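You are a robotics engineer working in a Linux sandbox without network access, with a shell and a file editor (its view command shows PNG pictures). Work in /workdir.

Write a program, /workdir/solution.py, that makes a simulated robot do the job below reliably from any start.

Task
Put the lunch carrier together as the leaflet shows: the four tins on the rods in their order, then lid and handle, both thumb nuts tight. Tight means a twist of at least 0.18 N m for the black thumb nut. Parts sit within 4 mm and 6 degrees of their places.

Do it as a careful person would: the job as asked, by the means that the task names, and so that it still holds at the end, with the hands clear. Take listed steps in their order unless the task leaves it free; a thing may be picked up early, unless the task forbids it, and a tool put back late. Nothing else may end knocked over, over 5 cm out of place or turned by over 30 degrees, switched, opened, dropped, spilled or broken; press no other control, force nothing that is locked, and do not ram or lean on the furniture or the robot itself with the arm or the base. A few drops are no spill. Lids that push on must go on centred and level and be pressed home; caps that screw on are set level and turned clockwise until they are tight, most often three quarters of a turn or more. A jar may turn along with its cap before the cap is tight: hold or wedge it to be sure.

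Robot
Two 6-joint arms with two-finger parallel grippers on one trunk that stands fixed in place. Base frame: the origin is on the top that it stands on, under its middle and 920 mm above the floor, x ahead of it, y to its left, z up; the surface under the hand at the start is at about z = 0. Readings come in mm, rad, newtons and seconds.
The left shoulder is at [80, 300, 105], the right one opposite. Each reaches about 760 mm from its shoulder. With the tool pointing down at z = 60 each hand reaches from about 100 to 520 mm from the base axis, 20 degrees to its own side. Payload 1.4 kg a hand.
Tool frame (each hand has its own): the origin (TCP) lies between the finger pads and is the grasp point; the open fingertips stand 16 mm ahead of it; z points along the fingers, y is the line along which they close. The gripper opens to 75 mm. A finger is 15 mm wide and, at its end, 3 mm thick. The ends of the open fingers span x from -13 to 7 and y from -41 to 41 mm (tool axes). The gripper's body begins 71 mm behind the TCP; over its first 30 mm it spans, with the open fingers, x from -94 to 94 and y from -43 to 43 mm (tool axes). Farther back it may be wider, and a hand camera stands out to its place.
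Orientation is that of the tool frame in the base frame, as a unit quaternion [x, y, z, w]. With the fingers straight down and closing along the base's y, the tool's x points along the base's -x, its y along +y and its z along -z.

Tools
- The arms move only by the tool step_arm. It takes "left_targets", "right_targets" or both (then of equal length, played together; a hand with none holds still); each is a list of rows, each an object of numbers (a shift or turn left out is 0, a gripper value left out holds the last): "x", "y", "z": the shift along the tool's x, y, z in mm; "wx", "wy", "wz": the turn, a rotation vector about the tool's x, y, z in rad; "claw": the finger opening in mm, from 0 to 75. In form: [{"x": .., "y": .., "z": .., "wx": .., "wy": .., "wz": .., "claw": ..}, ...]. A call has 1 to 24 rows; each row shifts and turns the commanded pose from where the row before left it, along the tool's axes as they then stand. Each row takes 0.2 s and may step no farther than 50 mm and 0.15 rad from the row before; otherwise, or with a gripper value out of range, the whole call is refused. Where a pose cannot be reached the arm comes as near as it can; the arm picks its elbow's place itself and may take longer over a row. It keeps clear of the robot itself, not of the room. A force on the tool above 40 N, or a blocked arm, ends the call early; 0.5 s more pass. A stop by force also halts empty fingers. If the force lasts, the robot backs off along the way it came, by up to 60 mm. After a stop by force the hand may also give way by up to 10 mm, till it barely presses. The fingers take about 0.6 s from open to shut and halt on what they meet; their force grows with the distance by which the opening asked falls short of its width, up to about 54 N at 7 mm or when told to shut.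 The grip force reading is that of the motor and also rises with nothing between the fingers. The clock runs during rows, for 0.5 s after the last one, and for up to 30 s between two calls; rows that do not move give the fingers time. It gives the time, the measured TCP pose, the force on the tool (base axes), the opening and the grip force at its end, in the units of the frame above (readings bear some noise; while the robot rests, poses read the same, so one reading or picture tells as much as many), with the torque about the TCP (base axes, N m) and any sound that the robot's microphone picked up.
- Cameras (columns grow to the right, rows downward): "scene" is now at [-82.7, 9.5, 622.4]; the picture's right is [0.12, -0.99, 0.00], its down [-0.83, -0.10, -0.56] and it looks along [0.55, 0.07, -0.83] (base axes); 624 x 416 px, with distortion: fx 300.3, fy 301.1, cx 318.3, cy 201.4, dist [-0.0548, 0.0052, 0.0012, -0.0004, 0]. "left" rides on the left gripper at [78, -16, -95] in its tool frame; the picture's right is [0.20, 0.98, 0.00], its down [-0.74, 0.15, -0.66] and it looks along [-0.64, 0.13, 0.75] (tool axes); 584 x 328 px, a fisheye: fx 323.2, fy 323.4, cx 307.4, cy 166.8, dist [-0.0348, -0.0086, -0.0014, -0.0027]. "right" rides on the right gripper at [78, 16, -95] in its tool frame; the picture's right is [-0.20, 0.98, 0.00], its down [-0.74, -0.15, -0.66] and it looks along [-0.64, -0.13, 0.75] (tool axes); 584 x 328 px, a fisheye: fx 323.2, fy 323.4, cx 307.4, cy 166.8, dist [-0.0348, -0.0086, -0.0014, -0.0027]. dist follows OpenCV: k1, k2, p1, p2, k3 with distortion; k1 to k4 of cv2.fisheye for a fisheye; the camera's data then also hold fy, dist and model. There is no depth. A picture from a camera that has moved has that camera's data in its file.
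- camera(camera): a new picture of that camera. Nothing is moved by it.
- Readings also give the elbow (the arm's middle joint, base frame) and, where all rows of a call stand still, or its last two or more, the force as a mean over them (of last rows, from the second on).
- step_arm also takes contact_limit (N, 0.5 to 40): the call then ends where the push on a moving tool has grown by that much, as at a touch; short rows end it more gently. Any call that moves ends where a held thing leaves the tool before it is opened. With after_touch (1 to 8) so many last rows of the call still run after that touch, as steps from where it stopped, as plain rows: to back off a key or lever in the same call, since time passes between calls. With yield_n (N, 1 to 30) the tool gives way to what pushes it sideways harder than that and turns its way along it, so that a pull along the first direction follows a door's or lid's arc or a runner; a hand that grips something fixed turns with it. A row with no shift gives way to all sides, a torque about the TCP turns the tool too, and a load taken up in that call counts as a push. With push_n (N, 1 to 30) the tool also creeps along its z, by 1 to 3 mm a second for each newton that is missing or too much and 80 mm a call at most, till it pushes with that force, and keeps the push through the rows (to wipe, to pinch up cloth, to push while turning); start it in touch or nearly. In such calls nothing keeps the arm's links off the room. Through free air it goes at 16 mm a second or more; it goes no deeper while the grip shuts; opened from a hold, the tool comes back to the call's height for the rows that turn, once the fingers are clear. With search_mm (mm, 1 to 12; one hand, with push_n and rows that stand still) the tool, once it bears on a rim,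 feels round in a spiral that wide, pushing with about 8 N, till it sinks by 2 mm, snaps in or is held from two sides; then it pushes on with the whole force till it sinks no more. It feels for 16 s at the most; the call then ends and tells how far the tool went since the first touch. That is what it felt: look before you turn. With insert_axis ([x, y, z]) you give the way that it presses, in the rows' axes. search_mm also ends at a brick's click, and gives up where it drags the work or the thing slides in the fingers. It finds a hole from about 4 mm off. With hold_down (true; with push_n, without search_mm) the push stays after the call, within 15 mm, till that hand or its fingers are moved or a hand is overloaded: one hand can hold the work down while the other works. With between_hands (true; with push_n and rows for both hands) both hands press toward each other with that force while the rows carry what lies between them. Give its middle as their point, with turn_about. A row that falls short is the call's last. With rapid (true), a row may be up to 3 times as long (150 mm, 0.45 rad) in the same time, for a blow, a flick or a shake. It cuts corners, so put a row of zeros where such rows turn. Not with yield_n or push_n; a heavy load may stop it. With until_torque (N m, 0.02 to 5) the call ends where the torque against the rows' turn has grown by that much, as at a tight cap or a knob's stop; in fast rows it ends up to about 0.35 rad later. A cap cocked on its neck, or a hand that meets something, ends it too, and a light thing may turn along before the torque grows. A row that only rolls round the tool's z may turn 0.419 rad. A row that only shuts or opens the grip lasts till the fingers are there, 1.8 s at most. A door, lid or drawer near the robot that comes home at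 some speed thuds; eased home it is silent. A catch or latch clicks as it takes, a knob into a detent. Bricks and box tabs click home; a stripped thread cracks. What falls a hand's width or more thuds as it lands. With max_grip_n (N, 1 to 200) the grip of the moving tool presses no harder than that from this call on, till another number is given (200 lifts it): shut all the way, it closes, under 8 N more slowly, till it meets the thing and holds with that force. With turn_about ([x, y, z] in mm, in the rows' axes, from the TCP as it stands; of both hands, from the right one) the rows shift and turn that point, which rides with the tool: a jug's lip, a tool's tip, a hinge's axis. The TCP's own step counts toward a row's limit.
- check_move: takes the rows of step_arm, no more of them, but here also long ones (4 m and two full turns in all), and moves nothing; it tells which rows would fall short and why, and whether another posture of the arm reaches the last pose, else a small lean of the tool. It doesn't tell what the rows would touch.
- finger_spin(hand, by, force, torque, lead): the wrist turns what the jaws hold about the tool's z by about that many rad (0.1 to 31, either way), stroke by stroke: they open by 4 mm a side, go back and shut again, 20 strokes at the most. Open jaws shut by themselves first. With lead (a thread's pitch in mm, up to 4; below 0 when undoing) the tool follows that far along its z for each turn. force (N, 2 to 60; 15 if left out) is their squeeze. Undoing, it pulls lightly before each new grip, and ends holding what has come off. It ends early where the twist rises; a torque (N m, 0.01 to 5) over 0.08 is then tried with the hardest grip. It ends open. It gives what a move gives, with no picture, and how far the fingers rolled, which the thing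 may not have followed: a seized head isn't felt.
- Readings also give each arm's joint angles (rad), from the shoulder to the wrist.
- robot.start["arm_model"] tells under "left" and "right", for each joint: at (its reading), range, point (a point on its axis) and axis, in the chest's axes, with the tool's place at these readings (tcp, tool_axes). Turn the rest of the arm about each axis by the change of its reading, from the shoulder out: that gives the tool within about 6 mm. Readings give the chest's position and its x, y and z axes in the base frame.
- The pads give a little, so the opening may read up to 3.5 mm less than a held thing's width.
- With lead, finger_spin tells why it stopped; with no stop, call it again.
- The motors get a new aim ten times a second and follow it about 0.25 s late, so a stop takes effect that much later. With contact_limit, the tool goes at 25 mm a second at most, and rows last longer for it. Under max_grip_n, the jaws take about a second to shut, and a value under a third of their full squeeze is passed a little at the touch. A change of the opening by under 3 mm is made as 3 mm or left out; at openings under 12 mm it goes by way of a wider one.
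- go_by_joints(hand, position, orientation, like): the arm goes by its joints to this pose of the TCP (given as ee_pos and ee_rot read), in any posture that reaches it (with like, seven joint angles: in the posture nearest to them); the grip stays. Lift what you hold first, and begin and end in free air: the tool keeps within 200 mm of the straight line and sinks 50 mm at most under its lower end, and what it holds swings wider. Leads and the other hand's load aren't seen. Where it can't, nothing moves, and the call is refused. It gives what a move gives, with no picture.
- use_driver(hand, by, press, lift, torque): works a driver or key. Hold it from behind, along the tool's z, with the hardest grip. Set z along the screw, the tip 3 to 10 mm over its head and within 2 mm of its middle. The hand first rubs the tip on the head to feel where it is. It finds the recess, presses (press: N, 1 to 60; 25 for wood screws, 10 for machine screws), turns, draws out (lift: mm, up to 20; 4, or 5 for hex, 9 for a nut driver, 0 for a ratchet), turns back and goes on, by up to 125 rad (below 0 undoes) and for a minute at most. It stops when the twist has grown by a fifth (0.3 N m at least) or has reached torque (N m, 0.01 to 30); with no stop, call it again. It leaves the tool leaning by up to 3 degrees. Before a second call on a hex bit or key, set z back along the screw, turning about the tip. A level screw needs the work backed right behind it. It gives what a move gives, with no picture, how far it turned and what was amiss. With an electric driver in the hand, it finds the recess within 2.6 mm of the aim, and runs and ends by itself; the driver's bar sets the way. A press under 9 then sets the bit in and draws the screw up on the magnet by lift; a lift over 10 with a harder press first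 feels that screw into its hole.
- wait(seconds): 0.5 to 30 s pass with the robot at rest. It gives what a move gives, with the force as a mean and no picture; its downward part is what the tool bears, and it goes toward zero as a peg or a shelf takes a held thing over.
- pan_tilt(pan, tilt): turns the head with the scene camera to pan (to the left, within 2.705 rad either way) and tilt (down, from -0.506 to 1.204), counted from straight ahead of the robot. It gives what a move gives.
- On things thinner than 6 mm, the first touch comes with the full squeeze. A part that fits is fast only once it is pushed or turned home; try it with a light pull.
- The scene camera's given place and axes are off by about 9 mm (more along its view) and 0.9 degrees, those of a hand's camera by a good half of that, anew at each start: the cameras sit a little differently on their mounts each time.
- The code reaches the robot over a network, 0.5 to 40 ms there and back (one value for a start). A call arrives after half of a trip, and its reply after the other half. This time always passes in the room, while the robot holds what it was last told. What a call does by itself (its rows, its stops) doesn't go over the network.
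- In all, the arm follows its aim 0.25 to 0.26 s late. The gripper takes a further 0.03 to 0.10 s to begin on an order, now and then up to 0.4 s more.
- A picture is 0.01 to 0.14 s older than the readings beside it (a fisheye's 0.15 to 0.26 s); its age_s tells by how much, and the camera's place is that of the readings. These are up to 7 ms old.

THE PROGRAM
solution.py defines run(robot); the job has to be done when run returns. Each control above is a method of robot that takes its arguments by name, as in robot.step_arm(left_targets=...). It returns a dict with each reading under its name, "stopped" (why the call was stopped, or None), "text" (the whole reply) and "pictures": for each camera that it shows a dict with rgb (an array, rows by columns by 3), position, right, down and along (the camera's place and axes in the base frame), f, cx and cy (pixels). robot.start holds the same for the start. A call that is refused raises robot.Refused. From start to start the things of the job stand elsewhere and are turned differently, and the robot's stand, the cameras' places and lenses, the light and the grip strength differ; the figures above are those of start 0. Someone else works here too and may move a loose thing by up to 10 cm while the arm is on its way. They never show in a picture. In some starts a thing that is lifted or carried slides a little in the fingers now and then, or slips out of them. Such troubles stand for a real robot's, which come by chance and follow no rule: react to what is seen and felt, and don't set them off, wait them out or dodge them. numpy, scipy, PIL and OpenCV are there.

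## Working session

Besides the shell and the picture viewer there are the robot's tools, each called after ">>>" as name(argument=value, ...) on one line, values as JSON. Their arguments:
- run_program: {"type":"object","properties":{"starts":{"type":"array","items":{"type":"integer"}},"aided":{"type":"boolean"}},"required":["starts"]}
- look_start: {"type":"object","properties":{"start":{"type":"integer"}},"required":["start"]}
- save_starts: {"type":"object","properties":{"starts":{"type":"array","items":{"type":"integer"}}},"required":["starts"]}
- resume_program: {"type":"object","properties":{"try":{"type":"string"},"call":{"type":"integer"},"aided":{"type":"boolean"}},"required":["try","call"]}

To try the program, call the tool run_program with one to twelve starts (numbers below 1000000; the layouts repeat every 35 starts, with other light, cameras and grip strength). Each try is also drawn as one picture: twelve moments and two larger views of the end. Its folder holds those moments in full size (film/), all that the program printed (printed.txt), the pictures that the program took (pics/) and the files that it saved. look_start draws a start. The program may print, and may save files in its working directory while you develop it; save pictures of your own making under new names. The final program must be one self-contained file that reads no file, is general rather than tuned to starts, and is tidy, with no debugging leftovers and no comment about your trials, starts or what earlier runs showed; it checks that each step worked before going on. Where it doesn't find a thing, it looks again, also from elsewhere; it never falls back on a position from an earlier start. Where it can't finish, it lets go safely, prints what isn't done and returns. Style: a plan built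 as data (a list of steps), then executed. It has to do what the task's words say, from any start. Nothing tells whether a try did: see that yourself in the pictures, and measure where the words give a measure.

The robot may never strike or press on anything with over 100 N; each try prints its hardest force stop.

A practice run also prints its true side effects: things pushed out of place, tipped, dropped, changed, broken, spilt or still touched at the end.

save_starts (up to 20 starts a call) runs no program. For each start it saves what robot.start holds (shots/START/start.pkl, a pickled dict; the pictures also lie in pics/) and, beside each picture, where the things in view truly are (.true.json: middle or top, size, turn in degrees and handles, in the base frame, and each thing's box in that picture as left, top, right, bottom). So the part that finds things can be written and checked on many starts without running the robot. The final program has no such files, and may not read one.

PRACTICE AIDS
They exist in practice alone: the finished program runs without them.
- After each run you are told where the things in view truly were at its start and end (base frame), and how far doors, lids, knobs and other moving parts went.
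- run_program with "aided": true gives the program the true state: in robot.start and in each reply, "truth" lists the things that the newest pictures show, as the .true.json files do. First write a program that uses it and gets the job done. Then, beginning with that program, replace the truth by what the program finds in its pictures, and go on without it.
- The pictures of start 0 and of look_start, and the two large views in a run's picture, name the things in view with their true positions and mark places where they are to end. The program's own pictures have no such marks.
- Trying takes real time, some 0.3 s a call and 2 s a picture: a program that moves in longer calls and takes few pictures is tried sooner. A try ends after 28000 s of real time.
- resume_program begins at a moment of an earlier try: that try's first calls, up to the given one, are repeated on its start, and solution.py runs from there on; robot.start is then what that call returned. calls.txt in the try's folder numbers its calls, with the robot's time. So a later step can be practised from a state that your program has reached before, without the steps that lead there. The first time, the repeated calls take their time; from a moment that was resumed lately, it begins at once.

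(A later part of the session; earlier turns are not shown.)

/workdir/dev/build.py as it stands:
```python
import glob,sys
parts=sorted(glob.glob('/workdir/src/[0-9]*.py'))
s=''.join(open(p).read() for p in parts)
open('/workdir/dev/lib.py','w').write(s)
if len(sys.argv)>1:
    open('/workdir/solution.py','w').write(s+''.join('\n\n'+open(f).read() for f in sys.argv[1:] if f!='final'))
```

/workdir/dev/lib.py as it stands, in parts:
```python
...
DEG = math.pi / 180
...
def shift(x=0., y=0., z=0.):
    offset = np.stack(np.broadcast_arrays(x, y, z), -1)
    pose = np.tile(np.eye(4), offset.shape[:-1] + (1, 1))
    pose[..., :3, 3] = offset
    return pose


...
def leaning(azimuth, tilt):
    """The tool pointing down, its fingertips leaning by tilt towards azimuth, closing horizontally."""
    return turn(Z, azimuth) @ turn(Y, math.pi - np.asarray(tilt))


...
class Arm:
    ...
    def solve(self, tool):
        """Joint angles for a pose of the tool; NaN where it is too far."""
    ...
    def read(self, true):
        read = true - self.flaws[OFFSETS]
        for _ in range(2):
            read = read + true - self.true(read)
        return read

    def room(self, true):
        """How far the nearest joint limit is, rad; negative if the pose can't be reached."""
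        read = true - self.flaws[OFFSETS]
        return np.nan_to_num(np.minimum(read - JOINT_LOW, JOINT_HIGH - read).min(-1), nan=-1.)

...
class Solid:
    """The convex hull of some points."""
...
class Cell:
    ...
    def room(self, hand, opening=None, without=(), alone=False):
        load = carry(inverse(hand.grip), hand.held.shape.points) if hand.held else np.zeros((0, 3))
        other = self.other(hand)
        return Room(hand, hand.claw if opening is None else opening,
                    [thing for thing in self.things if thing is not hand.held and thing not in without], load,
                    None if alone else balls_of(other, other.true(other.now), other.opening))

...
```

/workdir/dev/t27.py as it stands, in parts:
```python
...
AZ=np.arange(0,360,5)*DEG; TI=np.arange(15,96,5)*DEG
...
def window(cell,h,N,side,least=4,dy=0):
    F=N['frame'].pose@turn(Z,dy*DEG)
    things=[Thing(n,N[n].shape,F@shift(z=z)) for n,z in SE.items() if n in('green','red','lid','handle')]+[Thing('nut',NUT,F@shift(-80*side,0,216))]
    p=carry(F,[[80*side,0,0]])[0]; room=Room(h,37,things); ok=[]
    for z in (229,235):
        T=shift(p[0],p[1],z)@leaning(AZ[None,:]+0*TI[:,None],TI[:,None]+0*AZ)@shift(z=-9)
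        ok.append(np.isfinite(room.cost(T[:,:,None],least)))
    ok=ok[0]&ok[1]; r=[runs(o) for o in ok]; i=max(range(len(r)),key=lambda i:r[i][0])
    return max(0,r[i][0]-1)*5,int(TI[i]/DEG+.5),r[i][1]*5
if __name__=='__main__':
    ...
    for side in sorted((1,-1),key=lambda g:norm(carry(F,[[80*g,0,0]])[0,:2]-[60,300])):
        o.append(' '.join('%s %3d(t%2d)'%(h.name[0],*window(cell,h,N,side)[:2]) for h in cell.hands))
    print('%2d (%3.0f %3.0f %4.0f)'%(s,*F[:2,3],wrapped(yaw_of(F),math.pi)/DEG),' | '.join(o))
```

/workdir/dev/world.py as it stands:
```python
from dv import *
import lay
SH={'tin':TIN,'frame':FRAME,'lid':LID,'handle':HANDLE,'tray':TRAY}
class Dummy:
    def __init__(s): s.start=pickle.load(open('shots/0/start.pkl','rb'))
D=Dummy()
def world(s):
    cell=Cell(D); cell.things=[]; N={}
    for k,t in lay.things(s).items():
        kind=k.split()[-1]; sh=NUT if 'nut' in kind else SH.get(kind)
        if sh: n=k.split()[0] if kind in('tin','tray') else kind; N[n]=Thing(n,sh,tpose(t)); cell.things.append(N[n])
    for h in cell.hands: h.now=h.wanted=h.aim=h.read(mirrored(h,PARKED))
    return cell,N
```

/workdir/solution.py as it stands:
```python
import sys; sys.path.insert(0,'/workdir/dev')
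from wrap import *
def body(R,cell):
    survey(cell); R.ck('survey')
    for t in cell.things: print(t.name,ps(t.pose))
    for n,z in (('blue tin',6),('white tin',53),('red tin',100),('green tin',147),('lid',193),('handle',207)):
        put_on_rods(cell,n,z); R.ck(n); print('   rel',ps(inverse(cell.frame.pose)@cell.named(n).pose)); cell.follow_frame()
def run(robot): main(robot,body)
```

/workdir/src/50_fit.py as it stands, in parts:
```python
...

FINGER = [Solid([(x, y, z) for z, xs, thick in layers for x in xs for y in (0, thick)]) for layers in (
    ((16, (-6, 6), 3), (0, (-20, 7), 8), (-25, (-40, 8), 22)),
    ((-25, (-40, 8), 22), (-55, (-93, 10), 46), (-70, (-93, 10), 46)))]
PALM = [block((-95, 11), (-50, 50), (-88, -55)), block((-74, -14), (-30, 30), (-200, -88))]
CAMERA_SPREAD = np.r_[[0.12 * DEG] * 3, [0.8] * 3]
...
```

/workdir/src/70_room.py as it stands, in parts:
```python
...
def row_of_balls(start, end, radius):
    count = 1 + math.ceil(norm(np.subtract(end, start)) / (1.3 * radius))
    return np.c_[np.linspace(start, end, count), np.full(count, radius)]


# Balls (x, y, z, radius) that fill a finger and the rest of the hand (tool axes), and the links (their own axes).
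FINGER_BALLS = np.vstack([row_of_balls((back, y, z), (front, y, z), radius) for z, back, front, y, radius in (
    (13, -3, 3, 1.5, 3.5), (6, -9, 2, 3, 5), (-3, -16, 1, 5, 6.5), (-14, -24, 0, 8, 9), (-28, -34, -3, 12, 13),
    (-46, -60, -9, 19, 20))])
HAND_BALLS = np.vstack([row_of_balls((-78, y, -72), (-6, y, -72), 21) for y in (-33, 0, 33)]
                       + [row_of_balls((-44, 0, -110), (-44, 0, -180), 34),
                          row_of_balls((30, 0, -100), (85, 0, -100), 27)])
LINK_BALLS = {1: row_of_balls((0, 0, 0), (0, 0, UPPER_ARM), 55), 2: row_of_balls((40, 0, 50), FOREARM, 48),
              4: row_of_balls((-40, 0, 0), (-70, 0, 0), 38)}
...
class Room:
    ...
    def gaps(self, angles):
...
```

View /workdir/dev/m1.png

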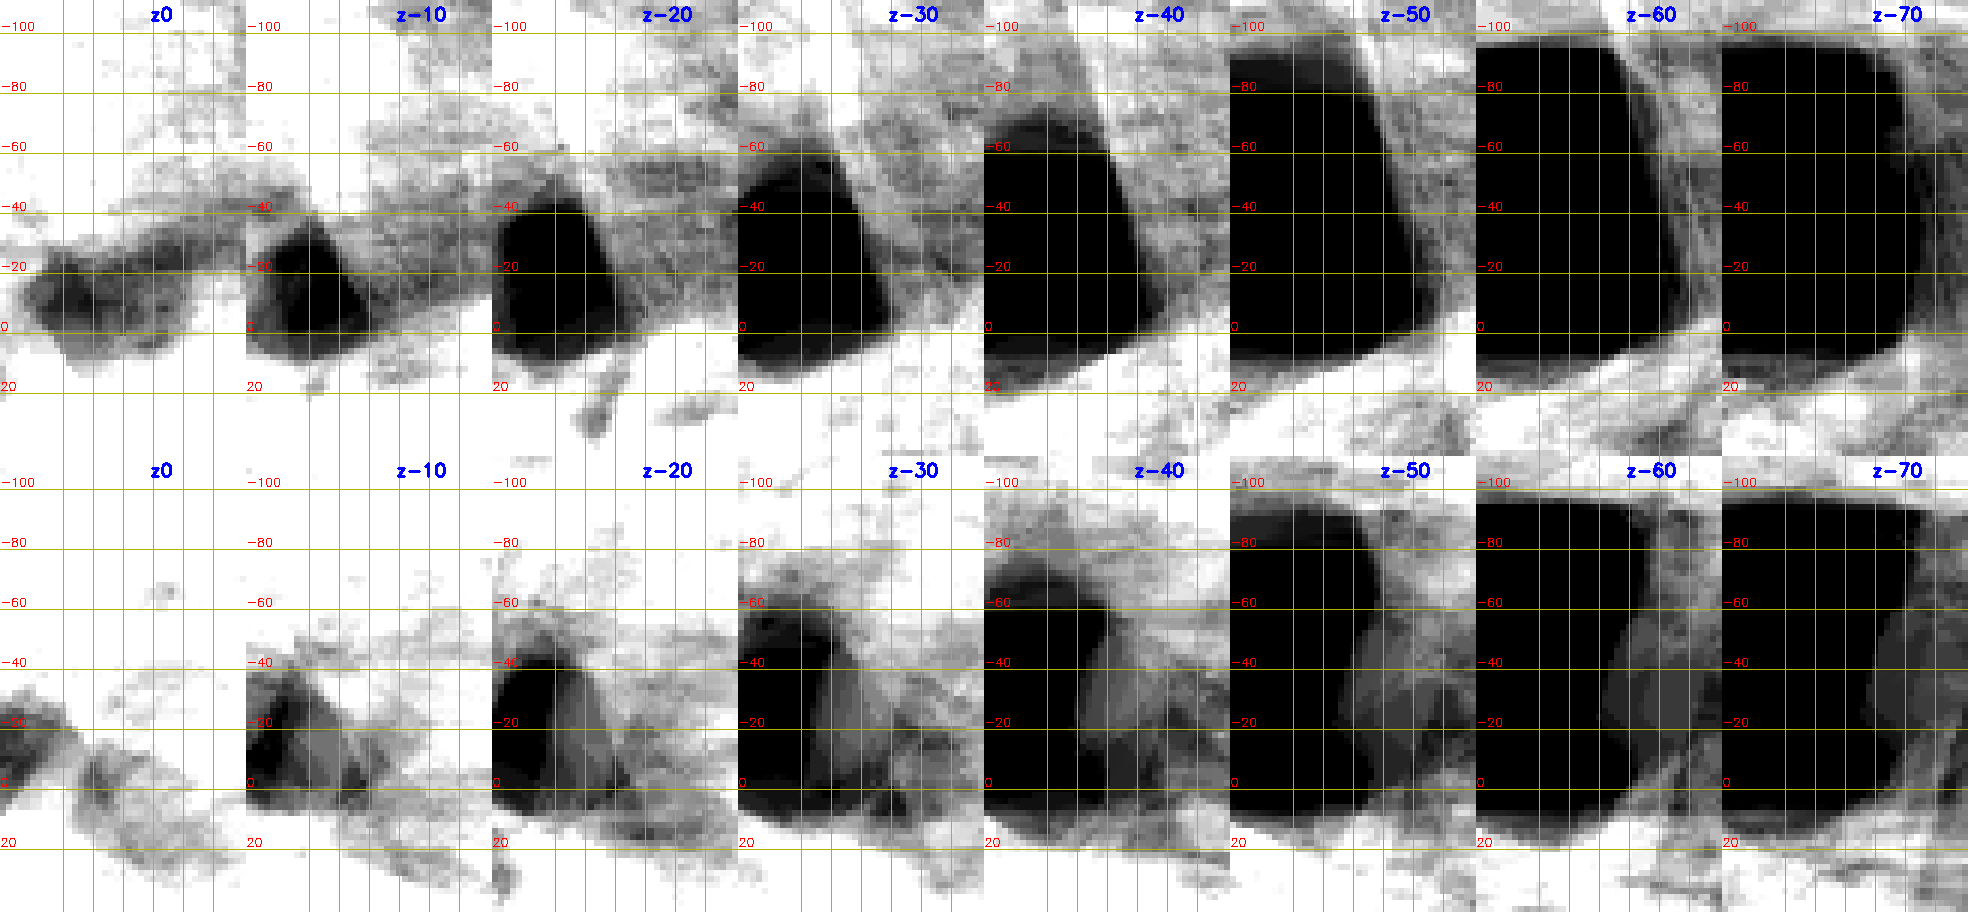

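```bash
cd /workdir && python3 - <<'E'
s=open('src/70_room.py').read()
a=s.index('FINGER_BALLS ='); b=s.index('LINK_BALLS =')
s=s[:a]+'''FINGER_BALLS = np.vstack([row_of_balls((back, y, z), (front, y, z), radius) for z, back, front, y, radius in (
    (13.5, -5, 4, 1.5, 2.7), (7, -10, 4, 2, 3.2), (-1, -17, 3.5, 2.5, 3.8), (-10, -24, 3, 3.5, 4.8),
    (-20, -31, 2, 5.5, 6.8), (-31, -42, 0, 8, 9), (-45, -61, -3, 11, 12))])
HAND_BALLS = np.vstack([row_of_balls((-78, y, -70), (-8, y, -70), 20) for y in (-28, 0, 28)]
                       + [row_of_balls((-44, 0, -110), (-44, 0, -180), 34), row_of_balls((20, 0, -100), (55, 0, -100), 20),
                          row_of_balls((80, -14, -99), (80, 14, -99), 20)])
'''+s[b:]
open('src/70_room.py','w').write(s)
s=open('src/50_fit.py').read()
a=s.index('FINGER = '); b=s.index('PALM =')
s=s[:a]+'''FINGER = [Solid([(x, y, z) for z, xs, thick in layers for x in xs for y in (0, thick)]) for layers in (
    ((16, (-6, 6), 3), (0, (-20, 7), 5.5), (-14, (-31, 8), 8.5)),
    ((-14, (-31, 8), 8.5), (-55, (-93, 10), 27), (-70, (-93, 10), 27)))]
'''+s[b:]
open('src/50_fit.py','w').write(s)
s=open('dev/t27.py').read()
s=s.replace("    return max(0,r[i][0]-1)*5,int(TI[i]/DEG+.5),r[i][1]*5","""    T=shift(p[0],p[1],np.array([231,245,260]))@(leaning(AZ[None,:]+0*TI[:7,None],TI[:7,None]+0*AZ)@shift(z=-9))[:,:,None]; T=T.reshape(-1,3,4,4); q=h.solve(T); f=h.room(q).min(1)>2.5*DEG
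    g=room.gaps(q[f].reshape(-1,6)).min(1).reshape(-1,3).min(1).max() if f.any() else -9
    return max(0,r[i][0]-1)*5,int(TI[i]/DEG+.5),g""").replace("'%s %3d(t%2d)'%(h.name[0],*window(cell,h,N,side)[:2])","'%s %3d(t%2d) p%3.0f'%(h.name[0],*window(cell,h,N,side))")
open('dev/t27.py','w').write(s)
E
python3 dev/build.py; python3 dev/t27.py
```

```text
 0 (407 195   31) l 100(t65) p 12 r 135(t85) p -9 | l  30(t80) p  4 r   0(t15) p -9
 1 (359 202  -85) l  65(t50) p 11 r  15(t95) p -9 | l  40(t85) p  8 r 130(t85) p 11
 2 (397  87  -90) l  95(t75) p 12 r  30(t95) p -9 | l  40(t85) p  5 r 125(t85) p 12
 3 (400  87   29) l  95(t80) p 12 r 130(t70) p 13 | l  45(t85) p  7 r  10(t95) p -9
 4 (422 159   -3) l 120(t45) p 13 r 110(t90) p -9 | l   5(t75) p -5 r  40(t95) p -9
 5 (355  94   -6) l 115(t55) p 13 r 105(t85) p 11 | l  15(t85) p -1 r  40(t80) p -9
 6 (420  72  -17) l 125(t60) p 13 r 100(t90) p 10 | l   5(t90) p -6 r  50(t90) p -9
 7 (406 222   40) l  90(t65) p 12 r 130(t90) p -9 | l  30(t75) p  5 r   0(t15) p -9
 8 (358 242  -39) l  95(t35) p 13 r  60(t95) p -9 | l  10(t85) p -0 r  70(t85) p -9
 9 (395 152   70) l  65(t75) p  9 r   0(t90) p -9 | l  60(t75) p  8 r 130(t70) p 12
10 (345 215   85) l  55(t50) p  9 r   0(t95) p -9 | l  45(t75) p  8 r 135(t85) p 12
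11 (396  92   88) l  95(t75) p 12 r  30(t95) p -9 | l  40(t75) p  6 r 125(t75) p 12
12 (347 106   11) l  95(t50) p 12 r 120(t80) p 12 | l  25(t80) p  4 r  30(t85) p -9
13 (412 109   -6) l 125(t60) p 13 r 110(t85) p 10 | l  10(t85) p -5 r  40(t90) p -9
14 (354  83   86) l  90(t70) p 12 r  20(t85) p -9 | l  40(t85) p  7 r 130(t85) p 12
15 (346 119    8) l 100(t55) p 12 r 115(t80) p 12 | l  20(t75) p  2 r  35(t90) p -9
16 (403  74  -83) l 105(t75) p 12 r  35(t90) p -9 | l  30(t75) p  3 r 110(t75) p 12
17 (413 123   -9) l 120(t45) p 13 r 105(t80) p  9 | l   5(t80) p -5 r  45(t90) p -9
18 (295  42  -90) l  95(t50) p 12 r  20(t85) p -5 | l  25(t85) p  3 r 120(t75) p 13
19 (288 254    0) l  35(t30) p  4 r  80(t75) p -9 | l  40(t20) p  5 r  25(t85) p -9
20 (285 223  -14) l  40(t30) p  5 r  70(t75) p -9 | l  45(t20) p  5 r  55(t85) p -9
21 (437 118   -4) l 125(t60) p 13 r 110(t80) p 10 | l  10(t80) p -5 r  35(t90) p -9
22 (375 124   -1) l 115(t55) p 13 r 110(t85) p 11 | l  15(t85) p -1 r  40(t95) p -9
23 (438  47  -79) l 115(t80) p 12 r  40(t85) p -9 | l  30(t85) p -7 r 105(t85) p 11
24 (432 107  -88) l  95(t75) p 12 r  35(t90) p -9 | l  40(t75) p  7 r 120(t85) p 11
25 (415 161   21) l 105(t65) p 12 r 135(t80) p 12 | l  25(t80) p  2 r   5(t85) p -9
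26 (343  71  -76) l 110(t65) p 13 r  35(t85) p -7 | l  20(t80) p  2 r 110(t80) p 12
27 (336  95    8) l  95(t55) p 12 r 110(t75) p 12 | l  25(t75) p  3 r  35(t90) p -9
28 (401 122  -13) l 120(t50) p 13 r 100(t85) p  9 | l   0(t75) p -5 r  50(t90) p -9
29 (352 190  -80) l  75(t50) p 11 r  25(t95) p -9 | l  35(t85) p  8 r 125(t85) p 11
30 (385  96  -90) l  90(t65) p 12 r  25(t85) p -9 | l  40(t85) p  8 r 125(t85) p 12
31 (406 149   89) l  85(t75) p 11 r  20(t90) p -9 | l  45(t80) p  8 r 130(t80) p 12
32 (378  61  -16) l 125(t60) p 13 r 100(t85) p 11 | l  10(t85) p -5 r  45(t80) p -2
33 (391 105  -27) l 120(t50) p 13 r  85(t90) p  8 | l   0(t15) p -5 r  60(t85) p -9
34 (354 215  -90) l  60(t50) p 10 r   5(t95) p -9 | l  40(t65) p  8 r 135(t85) p 11
```

```bash
cd /workdir && ls && ls src dev && wc -l src/* && cat solution.py && cat dev/wrap.py
```

```text
dev
pics
runs
shots
solution.py
src
start0
dev:
__pycache__
base0.py
base1.py
base2.py
base3.py
build.py
crop.py
dims.py
dv.py
e1.py
fitmodel.py
flaws_005_start3.pkl
flaws_005_start42.pkl
flaws_005_start5.pkl
fm2.py
fm3.py
geo0.py
harness.py
jl.py
kin.py
kin0.py
lay.py
leaf.png
lib.py
m1.png
m2.png
m3.png
models.py
mont.py
overview.py
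par.py
pr.sh
sfm.py
sfm_005_start3_left.pkl
sfm_005_start3_right.pkl
sfm_005_start42_left.pkl
sfm_005_start42_right.pkl
sfm_005_start5_left.pkl
sfm_005_start5_right.pkl
shape0.py
sheet.py
sheet0.png
sheet1.png
sheet2.png
sheet3.png
steps.py
survey_opt.py
t1.py
t10.py
t11.py
t2.py
t20.py
t21.py
t22.py
t23.py
t24.py
t25.py
t26.py
t27.py
t28.py
t29.py
t3.py
t4.py
t5.py
t6.py
t7.py
t8.py
t9.py
truecams.pkl
vf.py
world.py
wrap.py

src:
10_geom.py
20_arm.py
30_shot.py
40_shapes.py
50_fit.py
60_find.py
70_room.py
80_cell.py
82_look.py
85_grips.py
88_skills.py
  100 src/10_geom.py
  114 src/20_arm.py
  135 src/30_shot.py
  125 src/40_shapes.py
  122 src/50_fit.py
  159 src/60_find.py
  143 src/70_room.py
  153 src/80_cell.py
  116 src/82_look.py
   90 src/85_grips.py
  151 src/88_skills.py
 1408 total
import sys; sys.path.insert(0,'/workdir/dev')
from wrap import *
def body(R,cell):
    survey(cell); R.ck('survey')
    for t in cell.things: print(t.name,ps(t.pose))
    for n,z in (('blue tin',6),('white tin',53),('red tin',100),('green tin',147),('lid',193),('handle',207)):
        put_on_rods(cell,n,z); R.ck(n); print('   rel',ps(inverse(cell.frame.pose)@cell.named(n).pose)); cell.follow_frame()
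def run(robot): main(robot,body)
import sys, os, pickle, time, traceback, copy, json
sys.path.insert(0,'/workdir/dev')
import lib
from lib import *
np.set_printoptions(precision=2,suppress=True,linewidth=200)
def ps(T): return '(%.1f %.1f %.1f yaw %.2f tilt %.2f)'%(*T[:3,3],yaw_of(T)/DEG,tilt_of(T)/DEG)
SHAPES={n:getattr(lib,n) for n in ('TIN','FRAME','LID','HANDLE','NUT','TRAY','UNSEEN')}
class Pk(pickle.Pickler):
    def persistent_id(s,o):
        for n,v in SHAPES.items():
            if o is v: return n
        if isinstance(o,Rec): return 'ROBOT'
class Un(pickle.Unpickler):
    def persistent_load(s,n): return SHAPES.get(n)
def off(t,F):
    p=carry(inverse(F.pose)@t.pose,t.shape.holes); return (p-np.sign(p[:,:1])*[80,0,0]-[0,0,222]).ravel()
def dump(o,f):
    with open(f,'wb') as h: Pk(h).dump(o)
def load(f):
    with open(f,'rb') as h: return Un(h).load()
def extra(r): return [l for l in r['text'].split('\n') if not l.startswith(('left_','right_','chest','head','time','left joints','right joints'))]
class Rec:
    def __init__(s,robot,n=0): s.r=robot; s.start=robot.start; s.Refused=robot.Refused; s.n=n; s.log=[]; s.cell=None; s.truth={}; s.last=robot.start; s.fits=[]; s.t0=time.time()
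    def __getattr__(s,name):
        if name.startswith('__'): raise AttributeError(name)
        def f(**kw):
            r=getattr(s.r,name)(**kw); s.n+=1
            for t in r.get('truth') or []: s.truth[t['name']]=t
            if 'left_ee_pos' in r:
                s.last=r
                if extra(r): print('   [%d]'%s.n,extra(r))
            st={h.name:(h.aim.copy(),h.wanted.copy(),h.heading.copy(),h.lead(h.wanted),h.held and h.held.name) for h in s.cell.hands} if s.cell else None
            s.log.append((s.n,name,{k:(len(v) if k.endswith('targets') else v) for k,v in kw.items()},{k:v for k,v in r.items() if k not in('pictures','text')},st)); return r
        return f
    def ck(s,tag=''):
        for h in s.cell.hands:
            if h.last_shot: h.last_shot.kept_gradients=None
        dump(s.cell,f'ck_{s.n}.pkl'); print('== checkpoint',s.n,tag,'t=%.0f real=%.0f'%(s.last['time_s'],time.time()-s.t0))
def begin(robot,resume=None):
    R=Rec(robot)
    if resume: R.n=resume[1]; cell=load('/workdir/runs/%s/ck_%d.pkl'%resume); cell.robot=R
    else: cell=Cell(R)
    R.cell=cell; fit0=lib.best_fit
    def fit(shots,loose,things,*a,**kw):
        b=copy.copy(things); S=[copy.copy(x) for x in shots]; TT=[copy.copy(t) for t in things]; P=[t.pose for t in loose]
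        for x in S: x.kept_gradients=None
        fit0(shots,loose,things,*a,**kw)
        R.fits.append(dict(n=R.n,shots=S,things=TT,loose={TT[things.index(t)]:v for t,v in loose.items()},args=a,kw=kw,after=[t.pose for t in loose],cams=[x.pose for x in shots],support=[t.support for t in loose]))
        for t,p in zip(loose,P): d=step_between(p,t.pose); print('   fit#%d [%d] %s %s moved'%(len(R.fits)-1,R.n,t.name,ps(t.pose)),(d[:3]/DEG).round(1),d[3:].round(1),'sup %.2f %.2f'%t.support,off(t,cell.frame).round(1) if len(loose)>1 and t.shape.holes is not None else '')
    lib.best_fit=fit
    return R,cell
def finish(R): dump(dict(log=R.log,fits=R.fits),'log.pkl'); print(' '*2100)
def named(cell,n): return [t for t in cell.things if t.name==n][0]
def state(R,h,tag=''): print('  ',tag,'[%d]'%R.n,'miss',step_between(h.meant(),h.where())*[1/DEG,1/DEG,1/DEG,1,1,1],'F',R.last[h.name+'_force'],'T',R.last[h.name+'_torque'],'open',h.opening)
def main(robot,body,resume=None):
    R,cell=begin(robot,resume)
    try: body(R,cell)
    except Exception: traceback.print_exc(file=sys.stdout)
    finish(R)
```

```bash
cd /workdir && cat src/10_geom* src/20_arm* src/30_shot* src/40_shapes*
```

```text
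import copy
import math
from dataclasses import dataclass, field

import cv2
import numpy as np
import scipy.fft
import scipy.sparse
from scipy.spatial import ConvexHull
from scipy.spatial.transform import Rotation

DEG = math.pi / 180
X, Y, Z = 0, 1, 2


class Trouble(Exception):
    """A step did not work out."""


# ---------------------------------------------------------------- poses (4 x 4, mm; leading axes allowed)

def turn(axis, angle):
    angle = np.asarray(angle, float)
    pose = np.tile(np.eye(4), angle.shape + (1, 1))
    i, j = (axis + 1) % 3, (axis + 2) % 3
    pose[..., i, i] = pose[..., j, j] = np.cos(angle)
    pose[..., j, i] = np.sin(angle)
    pose[..., i, j] = -np.sin(angle)
    return pose


def shift(x=0., y=0., z=0.):
    offset = np.stack(np.broadcast_arrays(x, y, z), -1)
    pose = np.tile(np.eye(4), offset.shape[:-1] + (1, 1))
    pose[..., :3, 3] = offset
    return pose


def pose_of(position, rotation):
    pose = np.eye(4)
    pose[:3, :3], pose[:3, 3] = rotation, position
    return pose


def standing(x, y, z, yaw):
    return shift(x, y, z) @ turn(Z, yaw)


def leaning(azimuth, tilt):
    """The tool pointing down, its fingertips leaning by tilt towards azimuth, closing horizontally."""
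    return turn(Z, azimuth) @ turn(Y, math.pi - np.asarray(tilt))


def yaw_of(pose):
    return math.atan2(pose[1, 0], pose[0, 0])


def tilt_of(pose):
    return math.acos(min(1., pose[2, 2]))


def levelled(pose):
    return standing(*pose[:3, 3], yaw_of(pose))


def inverse(pose):
    return np.linalg.inv(pose)


def carry(pose, points):
    return np.asarray(points, float) @ np.swapaxes(pose[..., :3, :3], -1, -2) + pose[..., None, :3, 3]


def nudged(pose, step):
    """The pose turned about its own origin by step[:3] and shifted by step[3:], in base axes."""
    return pose_of(pose[:3, 3] + step[3:], Rotation.from_rotvec(step[:3]).as_matrix() @ pose[:3, :3])


def step_between(a, b):
    return np.r_[Rotation.from_matrix(b[:3, :3] @ a[:3, :3].T).as_rotvec(), b[:3, 3] - a[:3, 3]]


def norm(vectors):
    return np.sqrt(np.sum(np.square(vectors), -1))


def unit(vectors):
    return vectors / np.maximum(norm(vectors), 1e-9)[..., None]


def dot(a, b):
    return np.sum(a * b, -1)


def wrapped(angle, period=2 * math.pi):
    return (angle + period / 2) % period - period / 2


def combinations(*values):
    return [grid.ravel() for grid in np.meshgrid(*values, indexing="ij")]


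# ---------------------------------------------------------------- the arms

UPPER_ARM, FOREARM, WRIST_LINK = 264., (245., 0., 60.), 73.9
WRIST_TO_TCP = np.array([44., 0., 166.4])
JOINT_LOW = np.array([-2.5, -1.536, 0.42, -1.536, -1.535, -2.059])
JOINT_HIGH = np.array([2.5, 2.059, 3.054, 1.536, 1.535, 2.059])
JOINT_AXES = np.array([[0, 0, 1], [0, 1, 0], [0, 1, 0], [0, 1, 0], [-1, 0, 0], [0, 0, 1]], float)
LINK_MASSES = np.array([0., 1.2, 1.0, 0.45, 0.4, 0.7])
LINK_MIDDLES = np.array([[0, 0, 0], [0, 0, 132], [122, 0, 30], [0, 0, 37], [0, 0, 10], [4, 0, 76]], float)
JOINT_PLAY = np.array([0., 0.1, 0.1, 0.12, 0.12, 0.15]) * DEG
# An arm's flaws: joint offsets, joint compliances (per N m), errors of the camera's mount and of the arm's own mount.
OFFSETS, COMPLIANCES, CAMERA_MOUNT, ARM_MOUNT = [slice(at, at + 6) for at in range(0, 24, 6)]
FLAW_MEAN = np.r_[np.array([0, .2, -.4, 0, 0, 0, 0, .045, .06, .27, .5, .5]) * DEG, np.zeros(7), -.75 * DEG, 0, 0, 0, 2]
FLAW_SPREAD = np.r_[np.array([.7, .7, .7, 3, 3, 3, .001, .02, .03, .1, .2, .25, .5, .5, .5]) * DEG, 4, 4, 4,
                    np.array([.7, .7, .001]) * DEG, 10, 4, 3]
JOINT_SCATTER = np.array([.11, .05, .06, .08, .09, .1]) * DEG


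class Arm:
    """Kinematics of one arm. `read` angles are the motors' own; `true` angles include offsets and sag."""

    def __init__(self, name):
        self.name = name
        self.side = 1 if name == "right" else -1
        self.base = shift(60, -300 * self.side, 105)
        axes = np.array([[-.203 * self.side, -.7387, -.6428], [.9791, -.153 * self.side, -.133 * self.side],
                         [0, -.6564, .7545]])
        self.mount = pose_of([78, 16 * self.side, -95], Rotation.from_matrix(axes).as_matrix())
        self.flaws = FLAW_MEAN.copy()

    def shoulder(self):
        return nudged(self.base, self.flaws[ARM_MOUNT])

    def links(self, angles):
        """The frames of the six links, each with its origin on its joint's axis."""
        q = np.moveaxis(np.asarray(angles), -1, 0)
        chain = [self.shoulder() @ turn(Z, q[0])]
        for link in (shift(20) @ turn(Y, q[1]), shift(z=UPPER_ARM) @ turn(Y, q[2] - math.pi / 2),
                     shift(*FOREARM) @ turn(Y, q[3] + math.pi / 2), shift(z=WRIST_LINK) @ turn(X, -q[4]),
                     turn(Z, q[5])):
            chain.append(chain[-1] @ link)
        return np.stack(chain, -3)

    def tool(self, angles):
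        return self.links(angles)[..., 5, :, :] @ shift(*WRIST_TO_TCP)

    def solve(self, tool):
        """Joint angles for a pose of the tool; NaN where it is too far."""
        tool = inverse(self.shoulder()) @ tool
        tool_x, tool_z = tool[..., :3, 0], tool[..., :3, 2]
        wrist = tool[..., :3, 3] - tool[..., :3, :3] @ WRIST_TO_TCP
        azimuth = np.arctan2(wrist[..., 1], wrist[..., 0])
        plane = turn(Z, azimuth)[..., :3, :]
        outward, across, up = plane[..., 0], plane[..., 1], plane[..., 2]
        sideways = np.arcsin(np.clip(dot(tool_z, across), -1, 1))
        pitch = np.arctan2(dot(tool_z, outward), -tool_z[..., 2])
        out = dot(wrist, outward) - WRIST_LINK * np.sin(pitch) - 20
        high = wrist[..., 2] + WRIST_LINK * np.cos(pitch)
        span, forearm = np.hypot(out, high), norm(np.array(FOREARM))
        with np.errstate(invalid="ignore"):
            shoulder = np.arctan2(out, high) - np.arccos(
                (UPPER_ARM ** 2 + span ** 2 - forearm ** 2) / (2 * UPPER_ARM * span))
            elbow = math.pi + math.atan2(FOREARM[2], FOREARM[0]) - np.arccos(
                (UPPER_ARM ** 2 + forearm ** 2 - span ** 2) / (2 * UPPER_ARM * forearm))
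        unrolled = -outward * np.cos(pitch)[..., None] - up * np.sin(pitch)[..., None]
        roll = np.arctan2(dot(tool_x, np.cross(tool_z, unrolled)), dot(tool_x, unrolled))
        return np.stack([azimuth, shoulder, elbow, math.pi - pitch - shoulder - elbow, sideways, roll], -1)

    def axes(self, angles):
        links = self.links(angles)
        return links, links[..., :3, 3], (links[..., :3, :3] @ JOINT_AXES[:, :, None])[..., 0]

    def jacobian(self, angles, point):
        """How a point that rides on the tool turns and shifts with each joint."""
        _, origins, axes = self.axes(angles)
        return np.vstack([axes.T, np.cross(axes, point - origins).T])

    def gravity(self, angles):
        """The torque of the arm's weight on each joint, N m."""
        links, origins, axes = self.axes(angles)
        middles = origins + (links[..., :3, :3] @ LINK_MIDDLES[:, :, None])[..., 0]
        moments = np.flip(np.cumsum(np.flip(middles * LINK_MASSES[:, None], -2), -2), -2)
        moments -= origins * np.cumsum(LINK_MASSES[::-1])[::-1, None]
        return 9.81e-3 * dot(np.cross(moments, [0, 0, -1]), axes)

    def true(self, read):
        torque = self.gravity(read + self.flaws[OFFSETS])
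        play = JOINT_PLAY * np.tanh(torque / [.3, .3, .3, .05, .05, .05])
        return read + self.flaws[OFFSETS] + self.flaws[COMPLIANCES] * torque + play

    def read(self, true):
        read = true - self.flaws[OFFSETS]
        for _ in range(2):
            read = read + true - self.true(read)
        return read

    def room(self, true):
        """How far the nearest joint limit is, rad; negative if the pose can't be reached."""
        read = true - self.flaws[OFFSETS]
        return np.nan_to_num(np.minimum(read - JOINT_LOW, JOINT_HIGH - read).min(-1), nan=-1.)

    def camera_on_tool(self):
        return nudged(self.mount, self.flaws[CAMERA_MOUNT])

    def reading(self, reply):
        """The read angles from a reply, averaged over its two accounts of them."""
        q = np.delete(reply[self.name + "_joint angles"], 2)
        q = np.r_[self.side * q[0], q[1:4], self.side * (math.pi / 2 - q[4]), self.side * q[5]]
        told = pose_of(reply[self.name + "_ee_pos"], Rotation.from_quat(reply[self.name + "_ee_rot"]).as_matrix())
        told = self.shoulder() @ inverse(self.base) @ told
        both = self.solve(nudged(self.tool(q), step_between(self.tool(q), told) * [.5, .5, .5, .7, .7, .7]))
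        return both if np.abs(both - q).max() < 0.02 else q


# ---------------------------------------------------------------- pictures of the hand cameras

class Shot:
    """A fisheye picture by one arm, with the read angles and openings of both: {arm: (angles, opening)}."""

    def __init__(self, arm, postures, picture):
        self.arm, self.postures, self.read = arm, postures, postures[arm][0]
        self.rgb = np.asarray(picture["rgb"], np.uint8)
        self.focal, self.middle = np.array([[picture["f"], picture["fy"]], [picture["cx"], picture["cy"]]])
        self.bend = list(picture["dist"][:4])[::-1] + [1.]
        self.kept_gradients = None
        self.pose = arm.tool(arm.true(self.read)) @ arm.camera_on_tool()

    def hands(self):
        """(pose, solid) for the fingers and palms that may hide something."""
        own = self.pose @ inverse(self.arm.camera_on_tool())
        return [pair for arm, (read, opening) in self.postures.items()
                for pair in hand_solids(own if arm is self.arm else arm.tool(arm.true(read)), opening)]

    def rays(self, pixels):
        """Unit directions in the camera's axes."""
        flat = (pixels - self.middle) / self.focal
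        angle = radius = norm(flat)
        for _ in range(6):
            angle = radius / np.polyval(self.bend, angle ** 2)
        return np.c_[unit(flat) * np.sin(angle)[:, None], np.cos(angle)]

    def project(self, points):
        local = (points - self.pose[:3, 3]) @ self.pose[:3, :3]
        angle = np.minimum(np.arctan2(norm(local[..., :2]), local[..., 2]), 1.4)
        return self.middle + self.focal * unit(local[..., :2]) * (angle * np.polyval(self.bend, angle ** 2))[..., None]

    def gradients(self):
        """The change of colour per pixel to the right and downward, relative to the brightness around."""
        if self.kept_gradients is None:
            colour = cv2.GaussianBlur(self.rgb.astype(np.float32), (0, 0), 0.6)
            level = cv2.GaussianBlur(colour.mean(2), (0, 0), 6)[..., None] + 50
            self.kept_gradients = [cv2.Scharr(colour, -1, *way) / 32 / level for way in ((1, 0), (0, 1))]
        return self.kept_gradients


def landmarks(shot):
    """Distinct spots of a picture: their pixels, rays and descriptions."""
    grey = cv2.cvtColor(shot.rgb, cv2.COLOR_RGB2GRAY)
    grey = (255 * np.minimum(grey / np.percentile(grey, 99), 1) ** 0.7).astype(np.uint8)
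    spots, words = cv2.SIFT_create(1500, contrastThreshold=0.015, enable_precise_upscale=True).detectAndCompute(grey, None)
    pixels = np.array([spot.pt for spot in spots]).reshape(-1, 2)
    keep = (norm(pixels - shot.middle) < 310) & (np.array([spot.size for spot in spots]) < 9)
    words = words[keep] if len(spots) else np.zeros((0, 128), np.float32)
    return pixels[keep], shot.rays(pixels[keep]), np.sqrt(words / words.sum(1, keepdims=True))


def shared_landmarks(shots):
    """For all pairs of pictures the spots that both show: (first picture, second picture, first ray, second ray)."""
    marks = [landmarks(shot) for shot in shots]
    found = []
    for i, (pixels_i, rays_i, words_i) in enumerate(marks):
        for j, (pixels_j, rays_j, words_j) in enumerate(marks[:i]):
            if min(len(words_i), len(words_j)) < 10 or norm(shots[i].pose[:3, 3] - shots[j].pose[:3, 3]) < 50:
                continue
            alike = words_i @ words_j.T
            own, best = np.arange(len(alike)), alike.argmax(1)
            mutual, first = alike.argmax(0)[best] == own, alike[own, best]
            alike[own, best] = 0
            keep = mutual & (1 - first < 0.56 * (1 - alike.max(1))) & (norm(pixels_i - pixels_j[best]) > 4)
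            if keep.sum() >= 6:
                found.append((np.full(keep.sum(), i), np.full(keep.sum(), j), rays_i[keep], rays_j[best[keep]]))
    if not found:
        raise Trouble("the pictures have nothing in common")
    return [np.concatenate(column) for column in zip(*found)]


class Calibration:
    """Finds the arms' flaws from pictures: the rays to each spot that two of them share have to meet."""

    def __init__(self, arms, shots):
        self.arms, self.shots = arms, shots
        self.mean = np.r_[np.zeros(6 * len(shots)), np.tile(FLAW_MEAN, len(arms))]
        self.spread = np.r_[np.tile(JOINT_SCATTER, len(shots)), np.tile(FLAW_SPREAD, len(arms))]
        self.state = self.mean.copy()
        self.moves = self.pose_cameras()
        self.pairs = shared_landmarks(shots)
        for tolerance in np.r_[np.geomspace(0.08, 0.001, 22), [0.001] * 5]:
            self.covariance, self.meeting = self.improve(tolerance)

    def pose_cameras(self):
        """Set the flaws and the cameras' poses from the state; returns how the poses change with it."""
        count, flaws = len(self.shots), len(FLAW_MEAN)
        moves = np.zeros((6 * count, len(self.state)))
        for arm, values in zip(self.arms, self.state[6 * count:].reshape(-1, flaws)):
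            arm.flaws = values.copy()
        for i, shot in enumerate(self.shots):
            arm, own, at = shot.arm, slice(6 * i, 6 * i + 6), 6 * count + flaws * self.arms.index(shot.arm)
            angles = arm.true(shot.read) + self.state[own]
            tool = arm.tool(angles)
            shot.pose = tool @ arm.camera_on_tool()
            joints, by_shoulder = arm.jacobian(angles, shot.pose[:3, 3]), np.eye(6)
            by_shoulder[3:, :3] = np.cross(np.eye(3), (shot.pose - arm.shoulder())[:3, 3]).T
            moves[own, own] = joints
            moves[own, at:at + flaws] = np.c_[joints, joints * arm.gravity(angles), np.kron(np.eye(2), tool[:3, :3]),
                                              by_shoulder]
        return moves

    def improve(self, tolerance):
        first, second, rays_a, rays_b = self.pairs
        poses = np.array([shot.pose for shot in self.shots])
        a = (poses[first, :3, :3] @ rays_a[:, :, None])[..., 0]
        b = (poses[second, :3, :3] @ rays_b[:, :, None])[..., 0]
        between = poses[second, :3, 3] - poses[first, :3, 3]
        way = unit(between)
        size = np.hypot(norm(np.cross(way, a)), norm(np.cross(way, b))) + 0.05
        miss = dot(np.cross(a, b), way)
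        meet = (dot(a - b, way) > -3 * tolerance) / (1 + (miss / size / tolerance) ** 2)
        weight = meet / size / (2 * tolerance)
        by_shift = (np.cross(a, b) - miss[:, None] * way) / norm(between)[:, None]
        slopes = np.c_[np.cross(a, np.cross(b, way)), -by_shift, np.cross(b, np.cross(way, a)), by_shift]
        columns = np.c_[6 * first[:, None] + np.arange(6), 6 * second[:, None] + np.arange(6)].ravel()
        slopes = scipy.sparse.csr_matrix(((slopes * weight[:, None]).ravel(), (np.arange(len(columns)) // 12, columns)),
                                         (len(first), len(self.moves)))
        covariance = np.linalg.inv(self.moves.T @ (slopes.T @ slopes).toarray() @ self.moves + np.diag(self.spread ** -2))
        self.state -= covariance @ (self.moves.T @ (slopes.T @ (miss * weight))
                                    + (self.state - self.mean) / self.spread ** 2)
        self.moves = self.pose_cameras()
        return covariance, int(np.sum(meet > 0.2))

    def anchor(self, loose, things):
        """Settle what rays alone leave open (scale, height, the level) by things of known size on the table."""
        before = [shot.pose for shot in self.shots]
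        trust = np.linalg.inv(self.moves @ self.covariance @ self.moves.T)
        fit(self.shots, loose, things, (16, 11, 7, 4, 3), trust)
        steps = np.concatenate([step_between(pose, shot.pose) for pose, shot in zip(before, self.shots)])
        self.state += self.covariance @ self.moves.T @ trust @ steps
        self.moves = self.pose_cameras()


# ---------------------------------------------------------------- shapes: edges to look for, solids that hide and block

class Solid:
    """The convex hull of some points."""

    def __init__(self, points):
        self.points = np.array(points, float)
        self.planes = np.unique(ConvexHull(self.points).equations.round(4), axis=0)
        self.low, self.high = self.points.min(0), self.points.max(0)

    def distance(self, points, within):
        """From each point to the solid; right to a few mm up to `within`."""
        distance = norm(np.maximum(np.maximum(self.low - points, points - self.high), 0))
        near = distance < within
        by_planes = (points[near] @ self.planes[:, :3].T + self.planes[:, 3]).max(-1)
        distance[near] = np.where(distance[near] > 0, np.maximum(distance[near], by_planes), by_planes)
        return distance

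    def hides(self, eye, points, grown):
        outside = self.planes[:, :3] @ eye + self.planes[:, 3] - grown
        rate = (points - eye) @ self.planes[:, :3].T
        crossing = -outside / np.where(np.abs(rate) < 1e-9, 1e-9, rate)
        return np.where(rate <= -1e-9, crossing, 0).max(1) < np.where(rate > -1e-9, crossing, 1).min(1, initial=1)


def drum(radius, bottom, top, x=0., top_radius=None):
    angles = np.linspace(0, 2 * math.pi, 24 if radius > 20 else 10, endpoint=False)
    return Solid([(x + r * math.cos(a), r * math.sin(a), z) for a in angles
                  for r, z in ((radius, bottom), (top_radius or radius, top))])


def block(xs, ys, zs):
    return Solid(np.transpose(combinations(xs, ys, zs)))


def edge_points(points, tangents, thickness):
    """Rows of (point, tangent, signed offset): an edge itself, or the two outlines of a tube around it."""
    return np.vstack([np.c_[points, tangents, np.full(len(points), offset)] for offset in {thickness, -thickness}])


def ring(radius, z, x=0., tube=0., spacing=None):
    count = round(2 * math.pi * radius / (spacing or (4 if radius > 20 else 2)))
    angles = np.arange(count) * 2 * math.pi / count
    cos, sin, zero = np.cos(angles), np.sin(angles), np.zeros(count)
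    return edge_points(np.c_[x + radius * cos, radius * sin, zero + z], np.c_[-sin, cos, zero], tube)


def line(start, end, tube=0., spacing=2.5):
    start, end = np.array(start, float), np.array(end, float)
    count = math.ceil(norm(end - start) / spacing)
    points = start + ((np.arange(count) + 0.5) / count)[:, None] * (end - start)
    return edge_points(points, np.tile(unit(end - start), (count, 1)), tube)


def upright(radius, bottom, top, x=0., spacing=2.5):
    return line((x, 0, bottom), (x, 0, top), radius, spacing)


def path(*corners, spacing=2.5):
    return np.vstack([line(a, b, spacing=spacing) for a, b in zip(corners, corners[1:])])


def on_both_sides(*edges):
    edges = np.vstack(edges)
    return np.vstack([edges, edges * [-1, -1, 1, -1, -1, 1, 1]])


@dataclass(eq=False)
class Shape:
    """Origin under the middle, x towards an eyelet."""
    body: np.ndarray
    ends: np.ndarray
    solids: list
    holes: np.ndarray = None    # the lower mouths of the holes for the rods

    def __post_init__(self):
        self.edges = np.vstack([self.body, self.ends])
        self.points = np.vstack([solid.points for solid in self.solids])
        self.radius, self.height = norm(self.points[:, :2]).max(), self.points[:, 2].max()


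def eyelets(z):
    return np.array([[ROD_X, 0, z], [-ROD_X, 0, z]])


NO_EDGES = np.zeros((0, 7))
ROD_X, ROD_TOP, TRAY_FLOOR = 80., 222., 4.
TIN = Shape(
    np.vstack([ring(59.7, 50.9, tube=1.3), ring(59.8, 5.5), ring(54.5, 0), upright(59.8, 8, 47)]),
    on_both_sides(ring(8.8, 48.3, ROD_X), ring(4, 48.3, ROD_X), ring(8.8, 30.7, ROD_X), ring(4, 30.7, ROD_X),
                  upright(8.8, 32, 47, ROD_X, 1.5),
                  *[line((62, y, z), (72, y, z), spacing=2) for y in (5.7, -5.7) for z in (31.5, 47.5)]),
    [drum(59.8, 5.5, 50), drum(54.5, 0, 5.5), block((-74, 74), (-5.7, 5.7), (31.5, 47.5))]
    + [drum(8.8, 30.7, 48.3, x) for x in (ROD_X, -ROD_X)], eyelets(30.7))
FRAME = Shape(
    np.vstack([ring(66, 6.5), ring(59.5, 8.8)]),
    on_both_sides(path((67, 12.7, 6.5), (92.5, 12.7, 6.5), (92.5, -12.7, 6.5), (67, -12.7, 6.5)),
                  upright(2.8, 8, 209, ROD_X, 4), upright(3.1, 212, 220.5, ROD_X, 1.5),
                  ring(1.9, ROD_TOP, ROD_X, spacing=0.7)),
    [drum(66, 0, 6.5), block((-92.5, 92.5), (-12.7, 12.7), (0, 6.5))]
    + [drum(2.8, 6.5, ROD_TOP, x) for x in (ROD_X, -ROD_X)])
LID = Shape(
    np.vstack([ring(61.8, 9), ring(10.3, 31), ring(10.3, 20.7), upright(10.3, 22, 30)]),
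    on_both_sides(ring(8.8, 14.9, ROD_X), ring(3.9, 14.9, ROD_X), ring(8.8, 6, ROD_X),
                  line((63, 5.8, 14), (72, 5.8, 14)), line((63, -5.8, 14), (72, -5.8, 14))),
    [drum(61.8, 8, 16, top_radius=20), drum(10.3, 16, 31)] + [drum(8.8, 6, 14.9, x) for x in (ROD_X, -ROD_X)], eyelets(6))
HANDLE = Shape(
    line((-30, 0, 53), (30, 0, 53), 9.9),
    on_both_sides(ring(11.6, 7.1, ROD_X), ring(4, 7.1, ROD_X),
                  path((74, 12, 6.2), (40.5, 12, 6.2), (40.5, 12, 63), (40.5, -12, 63), (40.5, -12, 6.2), (74, -12, 6.2))),
    [block((-40, 40), (-7, 7), (46, 60))] + [block((39 * side, 41 * side), (-12, 12), (0, 63)) for side in (1, -1)]
    + [block((41 * side, 88 * side), (-9, 9), (0, 6)) for side in (1, -1)], eyelets(0))
NUT = Shape(
    np.vstack([ring(13.5, 18), ring(13.5, 8.5), upright(13.5, 10, 17, spacing=1.5)]),
    np.vstack([ring(8.5, 1), upright(8.5, 2, 8, spacing=1.5)]),
    [drum(13.5, 8.5, 18), drum(8.5, 0, 8.5)], np.zeros((1, 3)))
TRAY = Shape(
    on_both_sides(line((164, -158, 14.5), (164, 158, 14.5), spacing=8),
                  line((-144, 178.5, 14.5), (144, 178.5, 14.5), spacing=8)),
    NO_EDGES,
    [block((-164, 164), (-178, 178), (0, TRAY_FLOOR))]
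    + [block((156 * side, 163 * side), (-178, 178), (0, 14)) for side in (1, -1)]
    + [block((-164, 164), (170 * side, 177 * side), (0, 14)) for side in (1, -1)])
```

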